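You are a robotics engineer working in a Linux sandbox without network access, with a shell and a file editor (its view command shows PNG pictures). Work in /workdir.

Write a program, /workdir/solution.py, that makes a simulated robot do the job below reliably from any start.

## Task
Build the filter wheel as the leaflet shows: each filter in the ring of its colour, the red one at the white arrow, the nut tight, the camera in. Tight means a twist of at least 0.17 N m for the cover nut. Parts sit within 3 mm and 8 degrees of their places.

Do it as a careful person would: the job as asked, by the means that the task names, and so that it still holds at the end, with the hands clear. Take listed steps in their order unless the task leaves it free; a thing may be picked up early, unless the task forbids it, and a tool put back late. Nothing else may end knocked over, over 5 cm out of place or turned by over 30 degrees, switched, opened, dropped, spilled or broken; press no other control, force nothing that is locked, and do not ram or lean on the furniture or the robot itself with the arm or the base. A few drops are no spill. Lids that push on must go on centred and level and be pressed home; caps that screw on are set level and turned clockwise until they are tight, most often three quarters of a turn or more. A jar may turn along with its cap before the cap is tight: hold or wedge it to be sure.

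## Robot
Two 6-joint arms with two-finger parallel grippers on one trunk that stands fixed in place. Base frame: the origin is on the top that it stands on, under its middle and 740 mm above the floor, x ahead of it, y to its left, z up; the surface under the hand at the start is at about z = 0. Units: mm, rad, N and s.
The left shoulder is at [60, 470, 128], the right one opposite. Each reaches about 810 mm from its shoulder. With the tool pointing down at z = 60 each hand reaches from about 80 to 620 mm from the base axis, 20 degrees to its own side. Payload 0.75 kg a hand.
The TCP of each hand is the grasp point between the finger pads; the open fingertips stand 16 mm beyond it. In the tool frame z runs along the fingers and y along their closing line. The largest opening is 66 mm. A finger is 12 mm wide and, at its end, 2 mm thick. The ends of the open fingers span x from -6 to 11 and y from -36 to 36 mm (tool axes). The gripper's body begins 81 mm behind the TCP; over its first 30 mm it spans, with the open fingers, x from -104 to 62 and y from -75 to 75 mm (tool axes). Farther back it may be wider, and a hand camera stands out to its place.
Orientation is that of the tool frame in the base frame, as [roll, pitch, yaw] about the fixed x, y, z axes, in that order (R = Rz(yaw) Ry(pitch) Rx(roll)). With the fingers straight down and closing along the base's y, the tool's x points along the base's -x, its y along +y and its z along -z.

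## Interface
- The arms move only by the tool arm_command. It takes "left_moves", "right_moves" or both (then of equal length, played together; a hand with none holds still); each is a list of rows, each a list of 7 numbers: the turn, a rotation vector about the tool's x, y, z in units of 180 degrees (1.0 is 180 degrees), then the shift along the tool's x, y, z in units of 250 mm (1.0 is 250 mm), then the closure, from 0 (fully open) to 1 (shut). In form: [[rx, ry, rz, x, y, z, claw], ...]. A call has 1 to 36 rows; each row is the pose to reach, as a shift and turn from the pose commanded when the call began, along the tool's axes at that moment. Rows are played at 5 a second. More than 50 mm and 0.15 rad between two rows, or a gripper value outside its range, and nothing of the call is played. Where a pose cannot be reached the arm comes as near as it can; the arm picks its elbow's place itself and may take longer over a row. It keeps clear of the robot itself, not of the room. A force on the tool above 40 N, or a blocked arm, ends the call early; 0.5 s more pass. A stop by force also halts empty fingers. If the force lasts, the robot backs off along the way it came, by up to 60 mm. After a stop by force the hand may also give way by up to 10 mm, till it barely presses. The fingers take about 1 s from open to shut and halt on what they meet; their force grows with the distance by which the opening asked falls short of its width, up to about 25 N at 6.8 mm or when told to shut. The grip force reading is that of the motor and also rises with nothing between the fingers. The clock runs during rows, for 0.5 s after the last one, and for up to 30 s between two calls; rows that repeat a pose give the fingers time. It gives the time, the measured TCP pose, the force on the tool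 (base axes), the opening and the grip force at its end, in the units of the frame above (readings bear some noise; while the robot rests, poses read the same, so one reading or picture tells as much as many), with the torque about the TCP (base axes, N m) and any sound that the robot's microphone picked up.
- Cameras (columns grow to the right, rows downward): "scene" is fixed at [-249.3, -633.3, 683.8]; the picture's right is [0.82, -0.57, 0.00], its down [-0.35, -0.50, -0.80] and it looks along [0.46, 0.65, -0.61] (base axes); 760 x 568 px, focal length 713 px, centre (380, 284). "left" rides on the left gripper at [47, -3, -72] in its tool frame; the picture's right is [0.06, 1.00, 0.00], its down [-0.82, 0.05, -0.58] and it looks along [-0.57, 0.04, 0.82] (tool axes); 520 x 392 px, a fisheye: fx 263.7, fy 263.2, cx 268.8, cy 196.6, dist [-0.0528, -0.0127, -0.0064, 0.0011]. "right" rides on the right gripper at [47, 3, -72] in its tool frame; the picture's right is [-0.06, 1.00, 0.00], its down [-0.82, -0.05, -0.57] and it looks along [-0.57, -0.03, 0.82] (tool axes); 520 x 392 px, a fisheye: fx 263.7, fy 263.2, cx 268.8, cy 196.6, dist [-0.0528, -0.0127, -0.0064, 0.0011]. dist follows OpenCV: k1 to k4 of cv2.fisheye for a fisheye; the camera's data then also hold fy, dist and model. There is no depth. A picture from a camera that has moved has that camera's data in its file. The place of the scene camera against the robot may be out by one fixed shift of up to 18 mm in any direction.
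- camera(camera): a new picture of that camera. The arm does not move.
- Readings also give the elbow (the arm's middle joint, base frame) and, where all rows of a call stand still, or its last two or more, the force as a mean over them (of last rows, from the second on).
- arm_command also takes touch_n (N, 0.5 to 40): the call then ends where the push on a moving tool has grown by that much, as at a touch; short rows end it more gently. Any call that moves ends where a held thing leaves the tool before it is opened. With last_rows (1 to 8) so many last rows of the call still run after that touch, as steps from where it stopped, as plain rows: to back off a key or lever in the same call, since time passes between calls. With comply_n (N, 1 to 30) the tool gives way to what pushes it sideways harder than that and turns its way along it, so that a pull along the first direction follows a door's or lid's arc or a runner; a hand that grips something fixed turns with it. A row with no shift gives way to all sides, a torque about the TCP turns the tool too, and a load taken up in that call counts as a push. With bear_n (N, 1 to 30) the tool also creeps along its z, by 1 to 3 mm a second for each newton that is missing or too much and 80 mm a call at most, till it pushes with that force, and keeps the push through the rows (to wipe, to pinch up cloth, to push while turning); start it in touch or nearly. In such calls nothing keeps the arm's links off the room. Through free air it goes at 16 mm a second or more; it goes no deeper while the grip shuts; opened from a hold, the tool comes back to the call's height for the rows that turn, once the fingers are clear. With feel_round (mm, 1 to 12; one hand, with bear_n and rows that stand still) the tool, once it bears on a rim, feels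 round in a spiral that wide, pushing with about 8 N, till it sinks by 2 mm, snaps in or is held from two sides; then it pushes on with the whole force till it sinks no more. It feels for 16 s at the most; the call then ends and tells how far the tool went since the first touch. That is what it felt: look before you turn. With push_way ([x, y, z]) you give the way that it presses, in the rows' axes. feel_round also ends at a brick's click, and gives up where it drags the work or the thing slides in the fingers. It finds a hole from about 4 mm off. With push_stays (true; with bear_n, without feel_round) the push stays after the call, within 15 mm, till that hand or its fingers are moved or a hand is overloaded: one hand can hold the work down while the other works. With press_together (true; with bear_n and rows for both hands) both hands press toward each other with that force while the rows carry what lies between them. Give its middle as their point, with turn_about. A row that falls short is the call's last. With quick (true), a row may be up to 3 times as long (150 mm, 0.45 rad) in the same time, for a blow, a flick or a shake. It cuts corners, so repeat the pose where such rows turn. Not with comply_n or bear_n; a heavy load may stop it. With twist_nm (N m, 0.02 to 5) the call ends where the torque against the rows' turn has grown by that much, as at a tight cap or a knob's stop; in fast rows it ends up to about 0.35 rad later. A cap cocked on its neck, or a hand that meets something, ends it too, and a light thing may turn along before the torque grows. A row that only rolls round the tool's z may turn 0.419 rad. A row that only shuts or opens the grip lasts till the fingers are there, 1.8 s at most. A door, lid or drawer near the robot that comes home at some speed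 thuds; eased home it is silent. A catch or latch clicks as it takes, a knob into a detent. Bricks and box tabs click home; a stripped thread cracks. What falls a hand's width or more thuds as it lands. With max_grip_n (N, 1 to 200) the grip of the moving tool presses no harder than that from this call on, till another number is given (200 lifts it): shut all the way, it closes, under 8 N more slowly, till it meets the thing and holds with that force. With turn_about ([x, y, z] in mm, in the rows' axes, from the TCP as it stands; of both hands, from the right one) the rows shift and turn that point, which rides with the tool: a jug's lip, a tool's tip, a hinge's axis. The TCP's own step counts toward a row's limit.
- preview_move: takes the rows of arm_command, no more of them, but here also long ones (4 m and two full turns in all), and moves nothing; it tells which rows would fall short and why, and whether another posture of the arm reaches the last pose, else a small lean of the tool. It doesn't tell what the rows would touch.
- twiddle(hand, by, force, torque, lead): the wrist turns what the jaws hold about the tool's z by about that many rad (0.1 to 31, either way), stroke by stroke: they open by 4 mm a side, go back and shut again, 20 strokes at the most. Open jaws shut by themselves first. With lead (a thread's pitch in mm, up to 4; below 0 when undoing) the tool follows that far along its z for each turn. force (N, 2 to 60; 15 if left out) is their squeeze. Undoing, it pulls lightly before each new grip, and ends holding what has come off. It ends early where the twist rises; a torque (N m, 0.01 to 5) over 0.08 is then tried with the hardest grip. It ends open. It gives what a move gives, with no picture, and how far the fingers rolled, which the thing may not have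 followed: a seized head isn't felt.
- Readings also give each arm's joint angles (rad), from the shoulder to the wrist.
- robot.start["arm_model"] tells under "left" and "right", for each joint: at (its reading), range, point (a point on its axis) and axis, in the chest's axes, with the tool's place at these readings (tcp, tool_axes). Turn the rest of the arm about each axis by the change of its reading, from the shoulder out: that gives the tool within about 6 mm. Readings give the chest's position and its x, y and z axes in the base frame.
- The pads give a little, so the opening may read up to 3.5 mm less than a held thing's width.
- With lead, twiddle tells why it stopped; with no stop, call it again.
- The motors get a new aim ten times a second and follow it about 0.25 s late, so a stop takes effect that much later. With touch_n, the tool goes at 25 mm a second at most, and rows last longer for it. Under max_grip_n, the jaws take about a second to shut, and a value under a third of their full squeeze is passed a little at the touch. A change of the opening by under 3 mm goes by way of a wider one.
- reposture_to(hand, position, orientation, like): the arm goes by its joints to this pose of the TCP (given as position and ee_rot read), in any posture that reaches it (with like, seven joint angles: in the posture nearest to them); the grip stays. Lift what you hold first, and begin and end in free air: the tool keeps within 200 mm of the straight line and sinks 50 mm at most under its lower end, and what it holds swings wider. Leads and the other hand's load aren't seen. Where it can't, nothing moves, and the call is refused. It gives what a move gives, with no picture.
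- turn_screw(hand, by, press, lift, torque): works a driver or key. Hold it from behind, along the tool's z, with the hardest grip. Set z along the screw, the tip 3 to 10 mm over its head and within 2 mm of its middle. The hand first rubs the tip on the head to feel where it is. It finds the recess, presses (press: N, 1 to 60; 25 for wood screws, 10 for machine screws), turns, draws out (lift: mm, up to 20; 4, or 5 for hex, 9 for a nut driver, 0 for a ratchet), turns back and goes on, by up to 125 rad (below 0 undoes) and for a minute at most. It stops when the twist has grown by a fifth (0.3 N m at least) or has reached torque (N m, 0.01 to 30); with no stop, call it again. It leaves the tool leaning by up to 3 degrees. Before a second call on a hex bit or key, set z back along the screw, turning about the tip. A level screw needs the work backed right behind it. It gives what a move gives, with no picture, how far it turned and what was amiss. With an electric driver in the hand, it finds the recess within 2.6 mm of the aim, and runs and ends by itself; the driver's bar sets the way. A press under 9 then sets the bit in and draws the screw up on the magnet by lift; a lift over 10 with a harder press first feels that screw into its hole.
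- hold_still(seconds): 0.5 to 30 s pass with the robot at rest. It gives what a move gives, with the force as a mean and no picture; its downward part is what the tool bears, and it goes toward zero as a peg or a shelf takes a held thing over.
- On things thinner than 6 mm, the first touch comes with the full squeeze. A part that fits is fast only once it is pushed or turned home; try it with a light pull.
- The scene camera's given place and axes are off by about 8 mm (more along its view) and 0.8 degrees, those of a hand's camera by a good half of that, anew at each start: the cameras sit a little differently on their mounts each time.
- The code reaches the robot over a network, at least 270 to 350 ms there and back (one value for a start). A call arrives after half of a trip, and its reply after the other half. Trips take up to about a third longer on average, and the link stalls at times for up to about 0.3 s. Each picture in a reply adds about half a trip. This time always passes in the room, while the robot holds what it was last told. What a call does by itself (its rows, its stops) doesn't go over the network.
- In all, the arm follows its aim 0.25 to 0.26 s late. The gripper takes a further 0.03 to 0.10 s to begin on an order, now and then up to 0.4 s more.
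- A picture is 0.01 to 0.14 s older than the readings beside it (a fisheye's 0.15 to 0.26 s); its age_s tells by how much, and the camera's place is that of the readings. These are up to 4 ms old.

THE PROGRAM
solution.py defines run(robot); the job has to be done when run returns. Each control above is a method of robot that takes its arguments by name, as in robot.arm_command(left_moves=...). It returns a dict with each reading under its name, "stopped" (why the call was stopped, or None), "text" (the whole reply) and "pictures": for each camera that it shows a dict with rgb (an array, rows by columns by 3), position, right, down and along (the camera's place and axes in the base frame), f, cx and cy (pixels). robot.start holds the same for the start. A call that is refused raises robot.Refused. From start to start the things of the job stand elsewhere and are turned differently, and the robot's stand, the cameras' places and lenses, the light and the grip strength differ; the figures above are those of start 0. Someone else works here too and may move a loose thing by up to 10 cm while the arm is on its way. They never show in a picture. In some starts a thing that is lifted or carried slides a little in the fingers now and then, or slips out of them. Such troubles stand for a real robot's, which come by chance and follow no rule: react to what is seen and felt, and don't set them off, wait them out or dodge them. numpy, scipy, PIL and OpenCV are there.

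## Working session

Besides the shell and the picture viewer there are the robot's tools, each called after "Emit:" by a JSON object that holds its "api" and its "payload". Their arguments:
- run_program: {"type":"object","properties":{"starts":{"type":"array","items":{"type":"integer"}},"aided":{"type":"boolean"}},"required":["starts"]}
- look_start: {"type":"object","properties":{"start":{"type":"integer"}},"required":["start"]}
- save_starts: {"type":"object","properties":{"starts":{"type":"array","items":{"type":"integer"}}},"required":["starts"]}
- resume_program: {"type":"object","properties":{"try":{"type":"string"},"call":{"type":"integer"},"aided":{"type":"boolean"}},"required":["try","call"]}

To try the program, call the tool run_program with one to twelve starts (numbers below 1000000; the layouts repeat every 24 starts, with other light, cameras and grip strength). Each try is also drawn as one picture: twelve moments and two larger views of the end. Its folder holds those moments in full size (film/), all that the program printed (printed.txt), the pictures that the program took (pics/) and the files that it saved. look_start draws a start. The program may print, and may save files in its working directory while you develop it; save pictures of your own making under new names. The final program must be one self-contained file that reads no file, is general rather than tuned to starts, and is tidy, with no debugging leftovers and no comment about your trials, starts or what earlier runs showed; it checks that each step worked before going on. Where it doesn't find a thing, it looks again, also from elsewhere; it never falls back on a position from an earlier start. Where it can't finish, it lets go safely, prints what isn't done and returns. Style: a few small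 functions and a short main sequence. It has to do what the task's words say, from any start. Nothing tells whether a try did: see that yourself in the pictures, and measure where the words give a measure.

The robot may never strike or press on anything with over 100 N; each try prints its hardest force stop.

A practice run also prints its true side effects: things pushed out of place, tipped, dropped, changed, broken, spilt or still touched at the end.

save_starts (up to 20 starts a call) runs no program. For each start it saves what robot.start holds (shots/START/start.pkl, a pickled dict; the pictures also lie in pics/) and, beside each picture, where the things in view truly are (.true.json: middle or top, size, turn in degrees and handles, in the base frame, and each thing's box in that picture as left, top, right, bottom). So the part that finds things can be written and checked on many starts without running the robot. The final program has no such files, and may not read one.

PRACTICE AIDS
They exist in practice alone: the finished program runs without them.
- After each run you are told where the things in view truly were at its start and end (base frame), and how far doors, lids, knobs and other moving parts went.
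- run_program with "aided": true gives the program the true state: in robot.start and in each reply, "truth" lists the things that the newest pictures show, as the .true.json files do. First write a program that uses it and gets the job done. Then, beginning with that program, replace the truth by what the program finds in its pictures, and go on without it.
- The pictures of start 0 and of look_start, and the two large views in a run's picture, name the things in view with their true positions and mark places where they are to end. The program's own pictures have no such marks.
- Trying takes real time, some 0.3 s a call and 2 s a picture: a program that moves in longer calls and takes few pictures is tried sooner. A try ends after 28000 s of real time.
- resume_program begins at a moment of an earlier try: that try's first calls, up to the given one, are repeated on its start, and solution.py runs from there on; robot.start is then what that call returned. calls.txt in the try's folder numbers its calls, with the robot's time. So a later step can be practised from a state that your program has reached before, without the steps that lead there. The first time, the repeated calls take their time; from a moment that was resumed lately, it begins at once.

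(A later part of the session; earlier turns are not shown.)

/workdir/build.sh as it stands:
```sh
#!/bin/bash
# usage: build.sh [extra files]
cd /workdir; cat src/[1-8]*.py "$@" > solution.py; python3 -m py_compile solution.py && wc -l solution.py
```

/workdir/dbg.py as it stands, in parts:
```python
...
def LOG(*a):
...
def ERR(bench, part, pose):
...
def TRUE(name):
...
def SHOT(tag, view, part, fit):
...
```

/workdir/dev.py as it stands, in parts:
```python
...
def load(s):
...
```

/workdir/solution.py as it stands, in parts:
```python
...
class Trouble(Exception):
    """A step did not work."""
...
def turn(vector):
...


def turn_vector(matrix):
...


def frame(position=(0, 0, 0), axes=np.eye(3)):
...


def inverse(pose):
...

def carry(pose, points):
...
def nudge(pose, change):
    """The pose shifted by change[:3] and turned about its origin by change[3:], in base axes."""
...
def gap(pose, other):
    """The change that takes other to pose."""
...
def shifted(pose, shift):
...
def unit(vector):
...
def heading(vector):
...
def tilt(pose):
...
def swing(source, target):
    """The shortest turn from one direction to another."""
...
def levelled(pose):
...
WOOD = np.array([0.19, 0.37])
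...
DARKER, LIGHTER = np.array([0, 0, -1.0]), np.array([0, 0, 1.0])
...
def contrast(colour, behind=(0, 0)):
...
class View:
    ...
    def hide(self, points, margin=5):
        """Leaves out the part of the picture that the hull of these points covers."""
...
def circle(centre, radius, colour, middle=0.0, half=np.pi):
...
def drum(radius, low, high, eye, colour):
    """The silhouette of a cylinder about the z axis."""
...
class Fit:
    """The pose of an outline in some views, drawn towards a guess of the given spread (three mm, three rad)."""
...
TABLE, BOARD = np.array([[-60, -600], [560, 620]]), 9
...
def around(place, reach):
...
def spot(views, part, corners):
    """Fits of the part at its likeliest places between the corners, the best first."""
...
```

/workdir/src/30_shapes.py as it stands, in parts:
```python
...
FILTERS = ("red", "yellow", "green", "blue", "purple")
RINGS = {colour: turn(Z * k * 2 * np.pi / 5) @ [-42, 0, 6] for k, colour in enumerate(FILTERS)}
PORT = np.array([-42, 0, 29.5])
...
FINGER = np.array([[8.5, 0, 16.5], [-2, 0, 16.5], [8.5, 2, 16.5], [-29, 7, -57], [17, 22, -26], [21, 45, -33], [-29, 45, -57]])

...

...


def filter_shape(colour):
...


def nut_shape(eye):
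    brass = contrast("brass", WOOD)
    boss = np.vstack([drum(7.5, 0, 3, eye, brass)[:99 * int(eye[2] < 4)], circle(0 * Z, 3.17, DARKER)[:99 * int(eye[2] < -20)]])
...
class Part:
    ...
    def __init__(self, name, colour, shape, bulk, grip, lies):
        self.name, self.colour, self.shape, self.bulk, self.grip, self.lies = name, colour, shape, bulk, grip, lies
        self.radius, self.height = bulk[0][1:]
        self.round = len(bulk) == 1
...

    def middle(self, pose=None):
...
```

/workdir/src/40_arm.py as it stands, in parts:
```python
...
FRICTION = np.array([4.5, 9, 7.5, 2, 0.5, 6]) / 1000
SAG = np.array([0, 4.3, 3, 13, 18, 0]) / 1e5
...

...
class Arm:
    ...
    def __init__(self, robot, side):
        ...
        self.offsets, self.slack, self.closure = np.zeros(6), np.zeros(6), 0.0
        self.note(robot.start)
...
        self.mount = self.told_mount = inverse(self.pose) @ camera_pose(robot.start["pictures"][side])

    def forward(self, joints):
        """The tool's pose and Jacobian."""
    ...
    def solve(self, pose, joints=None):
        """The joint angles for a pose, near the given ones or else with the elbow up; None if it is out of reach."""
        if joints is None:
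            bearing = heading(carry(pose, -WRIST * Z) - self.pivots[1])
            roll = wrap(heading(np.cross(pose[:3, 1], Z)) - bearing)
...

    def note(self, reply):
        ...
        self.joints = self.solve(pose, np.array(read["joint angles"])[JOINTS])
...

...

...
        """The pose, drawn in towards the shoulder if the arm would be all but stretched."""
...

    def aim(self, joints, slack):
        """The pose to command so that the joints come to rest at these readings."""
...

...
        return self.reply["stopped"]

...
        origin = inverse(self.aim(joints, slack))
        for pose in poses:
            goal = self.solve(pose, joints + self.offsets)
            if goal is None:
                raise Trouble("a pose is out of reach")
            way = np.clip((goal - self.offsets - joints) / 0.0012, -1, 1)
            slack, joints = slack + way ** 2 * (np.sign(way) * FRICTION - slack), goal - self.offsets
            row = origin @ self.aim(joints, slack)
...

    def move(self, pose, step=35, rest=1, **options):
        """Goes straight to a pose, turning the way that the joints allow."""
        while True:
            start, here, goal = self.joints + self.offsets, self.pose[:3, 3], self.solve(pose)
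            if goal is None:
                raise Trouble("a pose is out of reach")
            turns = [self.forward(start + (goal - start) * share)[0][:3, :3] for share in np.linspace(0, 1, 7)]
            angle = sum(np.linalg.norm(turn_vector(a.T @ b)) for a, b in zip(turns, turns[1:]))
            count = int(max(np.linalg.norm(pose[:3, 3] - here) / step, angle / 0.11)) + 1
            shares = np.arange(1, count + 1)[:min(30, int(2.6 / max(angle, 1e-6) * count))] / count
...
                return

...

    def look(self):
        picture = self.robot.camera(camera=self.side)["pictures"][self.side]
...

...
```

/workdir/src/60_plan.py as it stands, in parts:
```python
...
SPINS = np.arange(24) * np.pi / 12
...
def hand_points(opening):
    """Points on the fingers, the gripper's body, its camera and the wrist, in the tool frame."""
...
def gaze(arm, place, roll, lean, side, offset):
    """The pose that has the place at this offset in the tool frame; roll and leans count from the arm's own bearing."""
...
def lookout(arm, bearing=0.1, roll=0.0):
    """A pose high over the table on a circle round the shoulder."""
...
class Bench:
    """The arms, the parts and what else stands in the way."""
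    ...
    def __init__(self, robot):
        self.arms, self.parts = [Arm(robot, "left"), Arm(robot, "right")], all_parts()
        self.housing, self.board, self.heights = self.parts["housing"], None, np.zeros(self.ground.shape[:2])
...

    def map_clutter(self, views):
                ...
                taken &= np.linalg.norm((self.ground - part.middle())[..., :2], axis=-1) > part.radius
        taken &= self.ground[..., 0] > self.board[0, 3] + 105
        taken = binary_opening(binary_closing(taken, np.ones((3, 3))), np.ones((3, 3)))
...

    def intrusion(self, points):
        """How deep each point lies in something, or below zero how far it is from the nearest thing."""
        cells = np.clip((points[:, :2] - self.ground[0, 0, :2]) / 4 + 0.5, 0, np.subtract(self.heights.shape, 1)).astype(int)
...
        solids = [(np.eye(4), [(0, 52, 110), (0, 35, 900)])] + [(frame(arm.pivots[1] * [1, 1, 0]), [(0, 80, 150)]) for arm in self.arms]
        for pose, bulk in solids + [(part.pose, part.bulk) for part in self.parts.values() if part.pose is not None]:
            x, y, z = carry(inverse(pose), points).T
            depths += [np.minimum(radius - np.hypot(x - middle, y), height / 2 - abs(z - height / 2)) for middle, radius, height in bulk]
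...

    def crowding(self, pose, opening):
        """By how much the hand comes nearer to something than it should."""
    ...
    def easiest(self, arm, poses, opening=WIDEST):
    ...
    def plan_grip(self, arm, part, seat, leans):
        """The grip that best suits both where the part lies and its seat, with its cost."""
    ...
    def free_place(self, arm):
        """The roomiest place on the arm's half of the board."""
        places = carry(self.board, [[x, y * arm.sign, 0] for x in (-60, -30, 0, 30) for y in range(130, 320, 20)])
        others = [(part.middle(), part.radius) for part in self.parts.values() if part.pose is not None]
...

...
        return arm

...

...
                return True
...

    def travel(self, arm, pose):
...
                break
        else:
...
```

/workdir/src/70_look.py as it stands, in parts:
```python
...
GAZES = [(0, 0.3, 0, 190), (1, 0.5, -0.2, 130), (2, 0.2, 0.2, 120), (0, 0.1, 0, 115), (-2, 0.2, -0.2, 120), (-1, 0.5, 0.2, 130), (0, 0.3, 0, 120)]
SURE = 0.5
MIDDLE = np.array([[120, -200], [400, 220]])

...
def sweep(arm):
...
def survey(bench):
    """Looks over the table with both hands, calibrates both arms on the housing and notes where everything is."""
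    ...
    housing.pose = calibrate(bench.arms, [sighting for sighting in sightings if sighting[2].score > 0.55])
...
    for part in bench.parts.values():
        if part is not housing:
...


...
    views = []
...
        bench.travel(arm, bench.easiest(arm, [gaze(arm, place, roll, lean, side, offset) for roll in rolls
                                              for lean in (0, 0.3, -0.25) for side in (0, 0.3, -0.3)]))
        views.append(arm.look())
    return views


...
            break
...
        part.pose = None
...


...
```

```bash
cd /workdir && ls src && python3 - <<'E'
s=open('/workdir/src/40_arm.py').read()
a=s.index('    def play(self'); b=s.index('    def look(self')
s=s[:a]+'''    def send(self, rows, **options):
        """Plays (turn, shift) rows with the present closure. Gives the reason if they were stopped."""
        rows = [[*np.divide(row[:3], np.pi), *np.divide(row[3:], 250), self.closure] for row in rows]
        self.note(self.robot.arm_command(**{self.side + "_moves": np.array(rows).tolist()}, **options))
        if self.reply["stopped"]:
            self.goal, self.slack = self.joints, np.zeros(6)
        return self.reply["stopped"]

    def play(self, poses, rest=1, keep=0.0, **options):
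        """Plays tool poses as rows, each aimed ahead of the friction. Of the last miss the share `keep` is not made up for."""
        joints, slack, rows = self.joints + keep * (self.goal - self.joints), self.slack, []
        origin = inverse(self.aim(joints, slack))
        for pose in poses:
            goal = self.solve(pose, joints + self.offsets)
            if goal is None:
                raise Trouble("a pose is out of reach")
            way = np.clip((goal - self.offsets - joints) / 0.0012, -1, 1)
            slack, joints = slack + way ** 2 * (np.sign(way) * FRICTION - slack), goal - self.offsets
            row = origin @ self.aim(joints, slack)
            rows.append([*turn_vector(row), *row[:3, 3]])
        self.goal, self.slack = joints, slack
        return self.send(rows + rows[-1:] * rest, **options)

    def move(self, pose, step=35, rest=1, **options):
        """Goes straight to a pose, turning the way that the joints allow."""
        while True:
            start, here, goal = self.joints + self.offsets, self.pose[:3, 3], self.solve(pose)
            if goal is None:
                raise Trouble("a pose is out of reach")
            turns = [self.forward(start + (goal - start) * share)[0][:3, :3] for share in np.linspace(0, 1, 7)]
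            angle = sum(np.linalg.norm(turn_vector(a.T @ b)) for a, b in zip(turns, turns[1:]))
            count = int(max(np.linalg.norm(pose[:3, 3] - here) / step, angle / 0.11)) + 1
            shares = np.arange(1, count + 1)[:min(30, int(2.6 / max(angle, 1e-6) * count))] / count
            poses = [self.within_reach(frame(here + (pose[:3, 3] - here) * share, self.forward(start + (goal - start) * share)[0][:3, :3]),
                                       STRETCH + 5) for share in shares]
            if self.play(poses, rest, **options):
                raise Trouble(f"the {self.side} hand was {self.reply['stopped']}")
            if len(shares) == count:
                return

    def creep(self, pose, point, keep=0.6):
        """A fine move that takes a point of the tool to its place in the pose; sideways it goes by the wrist, which sticks least."""
        here = self.forward(self.joints + keep * (self.goal - self.joints) + self.offsets)[0]
        miss, lever, twist = carry(pose, point) - carry(here, point), here[:3, :3] @ (point + WRIST * Z), gap(pose, here)[3:]
        miss[2] *= abs(miss[2]) > 1.2
        axes = turn(Z * twist[2]) @ swing(unit(lever), unit(lever + miss * [1, 1, 0])) @ here[:3, :3]
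        axes = axes if np.linalg.norm(turn_vector(axes.T @ pose[:3, :3])) < 0.018 else pose[:3, :3]
        if self.play([frame(carry(here, point) + miss - axes @ point, axes)], keep=keep):
            raise Trouble(f"the {self.side} hand was {self.reply['stopped']}")

    def settle(self, pose, point=TIP * Z, within=0.7):
        """Corrects small misses till the point of the tool rests at its place."""
        for _ in range(6):
            if np.linalg.norm((carry(pose, point) - carry(self.pose, point)) * [1, 1, 0.35]) < within:
                break
            self.creep(pose, point, 0.4)

    def roll(self, angle, step, **options):
        """Turns the hand about its own axis."""
        angles = np.linspace(0, angle, int(abs(angle) / step) + 2)[1:]
        stopped = self.send([[0, 0, at, 0, 0, 0] for at in [*angles, angle]], **options)
        self.goal = self.joints
        return stopped

    def grip(self, opening):
        self.closure = float(np.clip(1 - opening / WIDEST, 0, 1))
        self.send([np.zeros(6)] * 3)

'''+s[b:]
s=s.replace('''    def within_reach(self, pose):
        """The pose, drawn in towards the shoulder if the arm would be all but stretched."""
        wrist = carry(pose, -200 * Z) - self.pivots[1]
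        return shifted(pose, -unit(wrist * [1, 1, 0]) * 1.2 * max(np.linalg.norm(wrist) - 595, 0))
''','''    def within_reach(self, pose, stretch=STRETCH):
        """The pose, drawn in towards the shoulder if the arm would be all but stretched."""
        wrist = carry(pose, -WRIST * Z) - self.pivots[1]
        return shifted(pose, -unit(wrist * [1, 1, 0]) * 1.2 * max(np.linalg.norm(wrist) - stretch, 0))
''')
s=s.replace("WIDEST, TIP = 66, 16.3","WIDEST, TIP, WRIST, STRETCH = 66, 16.3, 200, 597")
s=s.replace("carry(pose, -200 * Z)","carry(pose, -WRIST * Z)")
s=s.replace('''        self.note(robot.start)
''','''        self.note(robot.start)
        self.goal, self.load, self.held = self.joints, None, None
''')
s=s.replace('''        self.opening, self.force, self.reply = read["opening"], np.array(read["force"]), reply''','''        self.opening, self.force, self.torque, self.reply = read["opening"], np.array(read["force"]), np.array(read["ft_torque"]), reply''')
open('/workdir/src/40_arm.py','w').write(s)

s=open('/workdir/src/30_shapes.py').read()
s=s.replace('''def filter_shape(colour):
    def shape(eye):
        rings = [circle(12.5 * Z, 14.6, DARKER), circle(12.5 * Z, 12.27, LIGHTER)]
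        return np.vstack([drum(16.07, 4.07, 10.2, eye, contrast(colour, WOOD))] + rings * int(eye[2] > 20))
    return shape
''','''def filter_top(eye):
    """The black ring alone: a filter's body does not stand out from the ring of its colour."""
    return np.vstack([circle(12.5 * Z, 14.6, DARKER), circle(12.5 * Z, 12.27, LIGHTER)])


def filter_shape(colour):
    return lambda eye: np.vstack([drum(16.07, 4.07, 10.2, eye, contrast(colour, WOOD))] + [filter_top(eye)] * int(eye[2] > 20))
''')
s=s.replace('''FINGER = np''','''ORDER = ("disc", *FILTERS[::-1], "cover", "nut", "camera")
# For each part: what it sits on, where, and how far above that it first meets its guide.
SEATS = {"disc": ("housing", 10 * Z, 51), "cover": ("housing", 17.2 * Z, 43), "nut": ("cover", 31 * Z, 12),
         "camera": ("cover", PORT - 10.7 * Z, 11), **{colour: ("disc", RINGS[colour] - 3.6 * Z, 4) for colour in FILTERS}}
FINGER = np''')
s=s.replace('''        self.pose, self.spread = None, np.array([10, 10, 8] + [min(0.25, 5 / self.radius)] * 2 + [0.4])
''','''        self.spread = np.array([10, 10, 8] + [min(0.25, 5 / self.radius)] * 2 + [0.4])
        self.pose, self.leads, self.placed, self.seated = None, [], False, False
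        self.hull = np.vstack([circle([x, 0, z], radius, DARKER)[:, :3] for x, radius, height in bulk for z in (0, height)])
''')
open('/workdir/src/30_shapes.py','w').write(s)

s=open('/workdir/src/60_plan.py').read()
s=s.replace("carry(pose, -200 * Z)","carry(pose, -WRIST * Z)").replace("CRUISE = 125\n","")
s=s.replace('''        depths = [self.heights[cells[:, 0], cells[:, 1]] - points[:, 2],
                  ([100, 360, 0] - carry(inverse(self.housing.pose), points) * [1, 1, 0] * np.sign(carry(inverse(self.housing.pose), points))
                   - np.outer(points[:, 2] - self.housing.pose[2, 3], Z)).min(1)]
''','''        x, y, z = carry(inverse(self.board), points).T
        depths = [self.heights[cells[:, 0], cells[:, 1]] - points[:, 2], np.min([100 - abs(x), 360 - abs(y), -z], 0)]
''')
s=s.replace("self.housing, self.heights = self.parts[\"housing\"], np.zeros(self.ground.shape[:2])","self.housing, self.board, self.heights = self.parts[\"housing\"], None, np.zeros(self.ground.shape[:2])")
s=s.replace("self.housing.pose[0, 3] + 105","self.board[0, 3] + 105")
s=s.replace("places = carry(self.housing.pose, [[","places = carry(self.board, [[")
a=s.index('    def travel(')
s=s[:a]+'''    def seat(self, part):
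        base, offset, _ = SEATS[part.name]
        return self.parts[base].pose @ frame(offset)

    def blocked(self, arm, start, end):
        """Whether the hand or its load would come too near something between two poses."""
        change = gap(end, start)
        for share in np.linspace(0, 1, int(np.linalg.norm(change * [1, 1, 1, 80, 80, 80]) / 12) + 2):
            pose = nudge(start, share * change)
            lowest = carry(pose @ arm.held, arm.load.hull) if arm.load else carry(pose, hand_points(WIDEST)[:64])
            if max(self.crowding(pose, WIDEST) + 3, self.intrusion(lowest).max() + 14) > 0:
                return True
        return False

    def travel(self, arm, pose):
        """Goes up, across and down to a pose, no higher than needed, and by way of the board if the straight way is blocked."""
        middle = gaze(arm, carry(self.board, [-30, 190 * arm.sign, 0]), 0, 0, 0, 50 * Z)
        for stops, height in itertools.product(([arm.pose, pose], [arm.pose, middle, pose]), range(50, 190, 20)):
            way = [arm.within_reach(shifted(stop, Z * max(0, height - stop[2, 3]))) for stop in stops]
            if not any(self.blocked(arm, *leg) for leg in zip(way, way[1:])):
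                break
        else:
            LOG("no clear way")  #D
        if len(way) > 2: LOG("detour", height)  #D
        for stop in way:
            if min(np.linalg.norm(gap(stop, other) * [1, 1, 1, 100, 100, 100]) for other in (arm.pose, pose)) > 5:
                arm.move(stop, rest=0)
        arm.move(arm.within_reach(pose), step=25)


'''
open('/workdir/src/60_plan.py','w').write(s)

s=open('/workdir/src/70_look.py').read()
s=s.replace('''    views = [arm.view(view.picture, view.joints) for arm, view in wide]
''','''    bench.board, views = housing.pose, [arm.view(view.picture, view.joints) for arm, view in wide]
''')
a=s.index('def inspect(')
s=s[:a]+'''def inspect(bench, arm, place, distance):
    """Two views of a place from different sides."""
    views = []
    for rolls, offset in (((-0.6, 0, 0.6), [-30, 0, distance + 28]), ((-2, -1.2, 1.2, 2), [3, 0, distance])):
        bench.travel(arm, bench.easiest(arm, [gaze(arm, place, roll, lean, side, offset) for roll in rolls
                                              for lean in (0, 0.3, -0.25) for side in (0, 0.3, -0.3)]))
        views.append(arm.look())
    return views


def find(bench, part):
    """Looks closely where the part is thought to be; failing that, around there and then over the whole table.
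    Gives the arm that found it and that arm's views of it."""
    leads, sweeps = [part.pose] * (part.pose is not None) + part.leads[1:], bench.arms * 2
    for _ in range(14):
        while sweeps and not leads:
            arm = bench.call(sweeps.pop(-1 if part.name in ORDER[-3:] else 0))
            bench.travel(arm, lookout(arm))
            leads = [fit.pose for fit in spot(sweep(arm), part, TABLE)]
        if not leads:
            break
        part.pose, part.leads = leads.pop(0), []
        place = part.middle()
        arm = bench.call(min(bench.arms, key=lambda arm: np.linalg.norm(arm.pivots[1] - place)))
        views = inspect(bench, arm, place, 75 + max(part.radius, part.height) / 2)
        fits = spot(views[1:], part, around(place, 130))
        fits = [Fit(views, part.shape, fit.pose, part.spread) for fit in fits[:1]] + fits
        LOG("find", part.name, place, *["%.2f %s |" % (fit.score, ERR(bench, part, fit.pose)) for fit in fits])  #D
        for view in views: SHOT("find", view, part, fits[0] if fits else None)  #D
        if fits and fits[0].score > SURE and np.linalg.norm(part.middle(fits[0].pose) - place) < 35:
            part.pose = fits[0].pose
            return arm, views
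        leads = [fit.pose for fit in fits[1:] if fit.score > 0.35 and np.linalg.norm(part.middle(fit.pose) - place) > 10] + leads
        part.pose = None
    raise Trouble(f"the {part.name} part is nowhere to be seen")


def check_grip(arm, spread=(2.5, 0.4, 2.5, 0.02, 0.12, 0.05)):
    """Looks how the held part sits in the fingers now. Gives the view, with that part left out."""
    part, view = arm.load, arm.look()
    base, view.pose = view.pose, arm.mount
    fit = max((Fit([view], part.shape, arm.held, np.array(spread), search) for search in (2.5, 7)), key=lambda fit: fit.score)
    SHOT("hand", view, part, fit)  #D
    LOG("in hand", part.name, "%.2f" % fit.score, gap(fit.pose, arm.held) * [1, 1, 1, 57, 57, 57], "open", arm.opening)  #D
    if fit.score < 0.3 or abs(arm.opening - part.grip[0] + 1) > 3:
        raise Trouble(f"the {part.name} part is not properly in the fingers")
    arm.held = fit.pose
    view.hide(carry(arm.held, part.hull), 3)
    view.pose = base
    return view


def refit(bench, views, names):
    """Fits those of the named parts that are on the wheel, from the top down, each hiding what lies behind it. Gives their scores."""
    scores = {}
    for part in (bench.parts[name] for name in names if name == "housing" or bench.parts[name].placed):
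        fit = Fit(views, filter_top if part.name in FILTERS else part.shape, part.pose, part.spread * [0.4, 0.4, 0.4, 0.5, 0.5, 0.3], 2.5)
        if fit.score < SURE:
            fit = max(fit, Fit(views, part.shape, part.pose, part.spread, 10), key=lambda fit: fit.score)
        for view in views: SHOT("refit", view, part, fit)  #D
        LOG("  refit", part.name, "%.2f" % fit.score, gap(fit.pose, part.pose) * [1, 1, 1, 57, 57, 57])  #D
        scores[part.name] = fit.score
        if fit.score > 0.35:
            part.pose = fit.pose
        for view in views:
            view.hide(carry(part.pose, part.hull), 2)
    return scores


def review(bench, arm):
    """Looks at the wheel and notes which of the parts in sight sit as they should."""
    views = inspect(bench, arm, bench.housing.pose[:3, 3] + 21 * Z, 115)
    scores = refit(bench, views, ("camera", "nut", "cover", "housing") if bench.parts["cover"].placed else (*FILTERS, "disc", "housing"))
    for part in (bench.parts[name] for name in scores if name != "housing"):
        miss = inverse(bench.seat(part)) @ part.pose
        part.placed = scores[part.name] > 0.35 and np.linalg.norm(miss[:2, 3]) < 8
        part.seated = (part.placed and np.linalg.norm(miss[:2, 3]) < 2 and abs(miss[2, 3]) < 2.5 and tilt(miss) < 0.1
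                       and (part.round or abs(heading(miss[:3, 0])) < 0.04) and (part.name != "nut" or bench.tight))
        LOG("  review", part.name, part.seated, miss[:3, 3], "tilt", np.degrees(tilt(miss)), "yaw", np.degrees(heading(miss[:3, 0])) * (not part.round), TRUE(part.name))  #D
    LOG("  housing", TRUE("housing"))  #D


'''
s=s.replace("MIDDLE = np","SURE = 0.5\nMIDDLE = np")
open('/workdir/src/70_look.py','w').write(s)

s=open('/workdir/src/60_plan.py').read()
s=s.replace('''    def seat(self, part):''','''    def call(self, arm):
        """Parks the other arm and gives this one."""
        for other in self.arms:
            if other is not arm and np.linalg.norm(gap(other.pose, lookout(other))[:3]) > 40:
                self.travel(other, lookout(other))
        return arm

    def seat(self, part):''')
s=s.replace("None, np.zeros(self.ground.shape[:2])","None, np.zeros(self.ground.shape[:2])\n        self.tight = False")
open('/workdir/src/60_plan.py','w').write(s)
E
cat > src/80_work.py <<'E'
# ---------------------------------------------------------------- handling

TAPS = [np.zeros(6)] * 2 + [np.r_[radius * turn(Z * 2.4 * k)[:, 0], 0, 0, 0.008 * radius * (-1) ** k]
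                            for k, radius in enumerate([1, 1, 1, 1.5, 1.5, 2, 2, 2])]
THREAD, TIGHT = 6.3, 0.3


def grasp(bench, arm, part, grip, views):
    """Closes the fingers on the part, looking once more that it is still there."""
    bench.travel(arm, part.pose @ grip @ frame(-(35 + part.height / 2) * Z))
    views, shape = [*views, arm.look()], filter_top if part.placed and part.name in FILTERS else part.shape
    fit, last = (Fit(some, shape, part.pose, part.spread, 3) for some in (views, views[-1:]))
    LOG("hover %.2f %.2f" % (fit.score, last.score), ERR(bench, part, fit.pose)); SHOT("hover", views[-1], part, last)  #D
    if last.score < 0.35 or np.linalg.norm(part.middle(last.pose) - part.middle(fit.pose)) > 5:
        raise Trouble(f"the {part.name} part is no longer where it was")
    level = part.round and tilt(fit.pose) < 0.1
    part.pose = frame(part.middle(fit.pose) - part.height / 2 * Z, levelled(fit.pose)[:3, :3]) if level else fit.pose
    tool = part.pose @ grip
    arm.grip(part.grip[0] + 12)
    above = arm.within_reach(tool @ frame(-(15 + part.height / 3) * Z))
    arm.move(above, step=10)
    arm.settle(above, within=1.2)
    arm.move(tool, step=4, touch_n=15)
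    arm.settle(tool, within=0.6)
    LOG("at grip", gap(arm.pose, tool) * [1, 1, 1, 57, 57, 57])  #D
    close(arm, part, inverse(arm.pose) @ part.pose)


def close(arm, part, held):
    arm.grip(0)
    arm.load, arm.held, part.pose = part, shifted(held, -Y * carry(held, part.grip[1] * Z)[1]), None
    check_grip(arm)


def release(arm):
    """Opens the fingers and draws them back."""
    part, arm.load = arm.load, None
    if part:
        part.pose = arm.pose @ arm.held
        arm.grip(part.grip[0] + 12)
    arm.move(arm.within_reach(arm.pose @ frame(-45 * Z)), step=10, rest=0)
    arm.grip(WIDEST)


def height_over(arm, seat):
    return gap(arm.pose @ arm.held, seat)[2]


def lower(arm, seat):
    """Feeds the held part down towards the seat till it bears. Gives the height that is left."""
    aimed = height = height_over(arm, seat)
    while aimed > -14 and height - aimed < (1.5 if arm.force[2] > 6 else 6):
        keep, aimed = 0.6 if height - aimed < 2 else 1, aimed - 3
        arm.creep(shifted(seat, aimed * Z) @ inverse(arm.held), arm.held[:3, 3], keep)
        height = height_over(arm, seat)
        if aimed < 14 or height - aimed > 1.5: LOG("    down", aimed, gap(arm.pose @ arm.held, seat) * [1, 1, 1, 57, 57, 57], arm.force)  #D
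    return height


def carry_over(bench, arm, seat, height):
    """Takes the held part to this height over the seat. Gives the turn about its axis that suits the arm best."""
    spins = [frame(axes=turn(Z * spin)) for spin in (SPINS if arm.load.round else [0])]
    spin = min(spins, key=lambda spin: bench.cost(arm, seat @ spin @ inverse(arm.held), arm.load.grip[0] + 12))
    arm.move(arm.within_reach(shifted(arm.pose, (25 + SEATS[arm.load.name][2] * arm.load.placed) * Z)), step=8, rest=0)
    check_grip(arm)
    bench.travel(arm, shifted(seat, height * Z) @ spin @ inverse(arm.held))
    return spin


def set_down(bench, arm, place):
    """Stands the held part on a free place."""
    place = place @ carry_over(bench, arm, place, 30)
    check_grip(arm)
    arm.move(shifted(place, 8 * Z) @ inverse(arm.held), step=8)
    lower(arm, place)
    arm.load.placed = False
    release(arm)


def insert(bench, arm, part):
    """Brings the held part onto its seat. Where it catches, lifts it a little, looks again and tries close by."""
    (base, _, entry), seat = SEATS[part.name], bench.seat(part)
    spin = frame(axes=levelled(inverse(seat) @ arm.pose @ arm.held)[:3, :3]) if part.round else np.eye(4)
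    height = min(height_over(arm, seat), entry) if part.placed else entry
    if not part.placed:
        spin = carry_over(bench, arm, seat, entry + 20)
    for tap in TAPS:
        view = check_grip(arm)
        if part.round:
            refit(bench, [view], [name for name in (*FILTERS * (base == "disc"), "nut", base) if name != part.name])
        seat = nudge(bench.seat(part) @ spin, tap)
        above = shifted(seat, (height + 3.5) * Z) @ inverse(arm.held)
        arm.move(above, step=5)
        arm.settle(above, arm.held[:3, 3], 0.5)
        LOG("over seat", gap(arm.pose @ arm.held, seat) * [1, 1, 1, 57, 57, 57], TRUE(part.name), TRUE(base))  #D
        height = lower(arm, seat)
        if not part.round and 3 < height < entry - 4:
            arm.send([np.zeros(6)] * 3, bear_n=6, feel_round=3, push_way=(-arm.pose[2, :3]).tolist())
            arm.goal, height = arm.joints, height_over(arm, seat)
            LOG("felt", gap(arm.pose @ arm.held, seat) * [1, 1, 1, 57, 57, 57], arm.force)  #D
        if -4 < height < 2.3 + THREAD * (part.name == "nut"):
            part.placed = True
            return
        arm.move(shifted(arm.pose, 8 * Z), step=4)
    raise Trouble(f"the {part.name} part does not go onto its seat")


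def screw(bench, arm, nut):
    """Turns the nut clockwise, stroke by stroke, till it is tight."""
    way = np.sign(arm.forward(arm.joints)[1][3:, 5] @ arm.pose[:3, 2])
    for _ in range(14):
        while (room := 2.85 - way * arm.joints[5]) > 0.1:
            stopped = arm.roll(min(room, 2), 0.1, twist_nm=TIGHT)
            LOG("  turned", arm.joints[5], "twist %.2f" % (arm.torque @ arm.pose[:3, 2]), arm.force, height_over(arm, bench.seat(nut)), stopped)  #D
            if stopped:
                arm.look(); LOG("  tight?", TRUE("nut"), TRUE("housing"))  #D
                for k in range(5):  #D
                    arm.roll(0.03, 0.01); LOG("  more %.3f" % arm.joints[5], "twist %.2f" % (arm.torque @ arm.pose[:3, 2])); arm.look(); LOG(TRUE("nut"), TRUE("housing"))  #D
                bench.tight = True
                return
        nut.pose, arm.load = arm.pose @ arm.held, None
        arm.grip(nut.grip[0] + 12)
        for _ in range(2):
            arm.roll(-2.8, 0.35)
        view = arm.look()
        fit = Fit([view], nut.shape, nut.pose, np.array([3, 3, 2, 0.01, 0.01, 1]), 4)
        tool = frame(carry(fit.pose, (nut.grip[1] + TIP) * Z), swing(arm.pose[:3, 2], -bench.seat(nut)[:3, 2]) @ arm.pose[:3, :3])
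        LOG("regrip %.2f" % fit.score, gap(arm.pose, tool) * [1, 1, 1, 57, 57, 57], TRUE("nut"), TRUE("housing")); SHOT("regrip", view, nut, fit)  #D
        arm.settle(tool, within=0.6)
        close(arm, nut, inverse(arm.pose) @ fit.pose)
    raise Trouble("the nut does not get tight")


def fit_part(bench, part):
    """Takes the part to its seat; one that cannot be gripped for that is first stood upright on the board."""
    arm, views = find(bench, part)
    cost, grip = bench.plan_grip(arm, part, bench.seat(part), [0] if part.name == "nut" else [0, 0.15, 0.3, 0.45])
    place = bench.free_place(arm) if cost > 45 else None
    LOG("cost", cost, "lean", np.degrees(np.pi - tilt(grip)))  #D
    if place is not None:
        cost, grip = bench.plan_grip(arm, part, place, np.arange(0, 1.2, 0.16))
        LOG("staging cost", cost, "lean", np.degrees(np.pi - tilt(grip)), place[:3, 3])  #D
    if cost > 70:
        raise Trouble(f"there is no room to grip the {part.name} part")
    grasp(bench, arm, part, grip, views)
    if place is not None:
        return set_down(bench, arm, place)
    insert(bench, arm, part)
    if part.name == "nut":
        screw(bench, arm, part)
    release(arm)
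    review(bench, arm)


def let_go(bench):
    """Empties the hands: what is still held is put down on the board, unless it is already on its seat."""
    for arm in bench.arms:
        arm.send([np.zeros(6)])
        if arm.load and arm.opening > 8 and not arm.load.placed:
            set_down(bench, arm, bench.free_place(arm))
        elif arm.closure:
            release(arm)


def run(robot):
    bench, tries = Bench(robot), dict.fromkeys(ORDER, 0)
    survey(bench)
    while todo := [name for name in ORDER if not bench.parts[name].seated]:
        tries[todo[0]] += 1
        if tries[todo[0]] > 6:
            print("Not done:", ", ".join(todo))
            break
        LOG("=====", todo[0], tries[todo[0]])  #D
        try:
            if todo[0] == "cover":
                review(bench, bench.call(bench.arms[1]))
            fit_part(bench, bench.parts[todo[0]])
        except Trouble as trouble:
            LOG("TROUBLE", trouble)  #D
            let_go(bench)
    for arm in bench.arms:
        bench.travel(arm, lookout(arm))
E
./build.sh dbg.py && python3 -m pyflakes solution.py 2>/dev/null | head
```

```text
10_head.py
20_view.py
30_shapes.py
40_arm.py
50_find.py
60_plan.py
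70_look.py
1095 solution.py
```

Emit:
{"api": "run_program", "payload": {"starts": [2,8,10,13], "aided": true}}

```text
start 2: the program ran to its end; ended at 2753 s after 1398 calls; force stops 0; side effects: none; picture: runs/016_start2/film.png
truly, at the start (base frame, mm): filter disc middle [285.0, 128.0, 20.0], turned -40.0 degrees; red filter middle [188.0, 295.0, 15.0], turned 35.0 degrees; yellow filter middle [193.0, 195.0, 15.0], turned -90.0 degrees; green filter middle [320.0, 240.0, 15.0], turned -90.0 degrees; blue filter middle [253.0, 238.0, 15.0], turned -90.0 degrees; purple filter middle [292.0, 391.0, 6.0], turned -156.0 degrees; wheel cover middle [269.0, -218.0, 25.0], turned -90.0 degrees; planet camera middle [323.0, -377.0, 39.0], turned 89.0 degrees; cover nut middle [186.0, -368.0, 17.0], turned 167.0 degrees; filter wheel leaflet middle [501.0, -90.0, 133.0], turned -90.0 degrees; wheel housing middle [265.0, -40.0, 39.0], turned -90.0 degrees; filter wheel board middle [265.0, -40.0, 5.0], turned -90.0 degrees; yellow plug middle [378.0, -466.0, 7.0], turned -90.0 degrees; yellow lead middle [263.0, -498.0, 3.0]; yellow plug middle [378.0, -530.0, 7.0], turned -90.0 degrees
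truly, at the end (base frame, mm): wheel cover middle [275.0, -40.0, 41.0], turned -89.0 degrees; planet camera middle [224.0, -40.0, 74.0], turned 126.0 degrees; cover nut middle [266.0, -40.0, 63.0], turned 130.0 degrees; yellow plug middle [378.0, -530.0, 7.0], turned -90.0 degrees; yellow plug middle [378.0, -466.0, 7.0], turned -90.0 degrees; red plug middle [376.0, -591.0, 7.0], turned -90.0 degrees; yellow lead middle [263.0, -498.0, 3.0]; red plug middle [376.0, -655.0, 7.0], turned -90.0 degrees; red lead middle [263.0, -623.0, 3.0]; green plug middle [378.0, -716.0, 7.0], turned -90.0 degrees; wiring chart middle [634.0, -810.0, 133.0], turned -90.0 degrees
Not done: camera

start 8: the program ran to its end; ended at 1525 s after 792 calls; force stops 0; side effects: none; picture: runs/016_start8/film.png
truly, at the start (base frame, mm): filter disc middle [285.0, 227.0, 20.0], turned -40.0 degrees; red filter middle [250.0, 461.0, 6.0], turned -179.0 degrees; yellow filter middle [193.0, 295.0, 15.0], turned -90.0 degrees; green filter middle [302.0, 351.0, 15.0], turned 101.0 degrees; blue filter middle [253.0, 338.0, 15.0], turned -90.0 degrees; purple filter middle [434.0, 399.0, 6.0], turned -46.0 degrees; wheel cover middle [163.0, -213.0, 25.0], turned 83.0 degrees; planet camera middle [424.0, -237.0, 30.0], turned 158.0 degrees; cover nut middle [151.0, -329.0, 8.0], turned 84.0 degrees; filter wheel leaflet middle [502.0, 49.0, 133.0], turned -88.0 degrees; wheel housing middle [264.0, 60.0, 39.0], turned -90.0 degrees; filter wheel board middle [265.0, 60.0, 5.0], turned -90.0 degrees; yellow plug middle [377.0, -366.0, 7.0], turned -90.0 degrees; yellow lead middle [263.0, -398.0, 3.0]; yellow plug middle [377.0, -430.0, 7.0], turned -90.0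 degrees
truly, at the end (base frame, mm): wheel cover middle [273.0, 57.0, 41.0], turned -104.0 degrees; planet camera middle [424.0, -237.0, 30.0], turned 158.0 degrees; cover nut middle [263.0, 59.0, 63.0], turned -98.0 degrees; red plug middle [376.0, -491.0, 7.0], turned -90.0 degrees; red plug middle [376.0, -555.0, 7.0], turned -90.0 degrees; yellow plug middle [377.0, -430.0, 7.0], turned -90.0 degrees; green plug middle [378.0, -616.0, 7.0], turned -90.0 degrees; red lead middle [263.0, -523.0, 3.0]; yellow plug middle [377.0, -366.0, 7.0], turned -90.0 degrees; yellow lead middle [263.0, -398.0, 3.0]; wiring chart middle [634.0, -710.0, 133.0], turned -90.0 degrees
Not done: cover, camera

start 10: the program ran to its end; ended at 3486 s after 1677 calls; force stops 0; side effects: none; picture: runs/016_start10/film.png
truly, at the start (base frame, mm): filter disc middle [285.0, 178.0, 20.0], turned -40.0 degrees; red filter middle [208.0, 411.0, 6.0], turned 38.0 degrees; yellow filter middle [94.0, 211.0, 6.0], turned -134.0 degrees; green filter middle [320.0, 290.0, 15.0], turned -90.0 degrees; blue filter middle [253.0, 288.0, 15.0], turned -90.0 degrees; purple filter middle [432.0, 355.0, 6.0], turned -15.0 degrees; wheel cover middle [269.0, -168.0, 25.0], turned -90.0 degrees; planet camera middle [317.0, -317.0, 39.0], turned 158.0 degrees; cover nut middle [187.0, -326.0, 17.0], turned 139.0 degrees; filter wheel leaflet middle [507.0, -37.0, 133.0], turned -89.0 degrees; wheel housing middle [264.0, 10.0, 39.0], turned -90.0 degrees; filter wheel board middle [265.0, 10.0, 5.0], turned -90.0 degrees; yellow plug middle [378.0, -416.0, 7.0], turned -90.0 degrees; yellow lead middle [263.0, -448.0, 3.0]; yellow plug middle [378.0, -480.0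, 7.0], turned -90.0 degrees
truly, at the end (base frame, mm): wheel cover middle [272.0, 12.0, 41.0], turned -90.0 degrees; planet camera middle [317.0, -317.0, 39.0], turned 158.0 degrees; cover nut middle [263.0, 12.0, 63.0], turned 131.0 degrees; yellow plug middle [378.0, -480.0, 7.0], turned -90.0 degrees; red plug middle [376.0, -541.0, 7.0], turned -90.0 degrees; yellow plug middle [378.0, -416.0, 7.0], turned -90.0 degrees; red plug middle [376.0, -605.0, 7.0], turned -90.0 degrees; yellow lead middle [263.0, -448.0, 3.0]; red lead middle [263.0, -573.0, 3.0]; green plug middle [378.0, -666.0, 7.0], turned -90.0 degrees; wiring chart middle [634.0, -760.0, 133.0], turned -90.0 degrees
Not done: disc, purple, blue, green, yellow, red, nut, camera

start 13: the program ran to its end; ended at 1109 s after 600 calls; force stops 0; side effects: none; picture: runs/016_start13/film.png
truly, at the start (base frame, mm): filter disc middle [285.0, 227.0, 20.0], turned -40.0 degrees; red filter middle [198.0, 427.0, 12.0], turned -140.0 degrees; yellow filter middle [11.0, 288.0, 6.0], turned 178.0 degrees; green filter middle [320.0, 340.0, 15.0], turned -90.0 degrees; blue filter middle [253.0, 338.0, 15.0], turned -90.0 degrees; purple filter middle [308.0, 408.0, 15.0], turned 56.0 degrees; wheel cover middle [221.0, -131.0, 25.0], turned -7.0 degrees; planet camera middle [321.0, -276.0, 39.0], turned 5.0 degrees; cover nut middle [233.0, -247.0, 17.0], turned 0.0 degrees; filter wheel leaflet middle [503.0, 51.0, 133.0], turned -94.0 degrees; wheel housing middle [264.0, 60.0, 39.0], turned -90.0 degrees; filter wheel board middle [265.0, 60.0, 5.0], turned -90.0 degrees; yellow plug middle [377.0, -366.0, 7.0], turned -90.0 degrees; yellow lead middle [263.0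, -398.0, 3.0]; yellow plug middle [377.0, -430.0, 7.0], turned -90.0 degrees
truly, at the end (base frame, mm): wheel cover middle [276.0, 61.0, 41.0], turned -90.0 degrees; planet camera middle [225.0, 62.0, 74.0], turned 54.0 degrees; cover nut middle [267.0, 61.0, 63.0], turned 24.0 degrees; red plug middle [376.0, -491.0, 7.0], turned -90.0 degrees; red plug middle [376.0, -555.0, 7.0], turned -90.0 degrees; yellow plug middle [377.0, -430.0, 7.0], turned -90.0 degrees; green plug middle [378.0, -616.0, 7.0], turned -90.0 degrees; red lead middle [263.0, -523.0, 3.0]; yellow plug middle [377.0, -366.0, 7.0], turned -90.0 degrees; yellow lead middle [263.0, -398.0, 3.0]; wiring chart middle [634.0, -710.0, 133.0], turned -90.0 degrees
```

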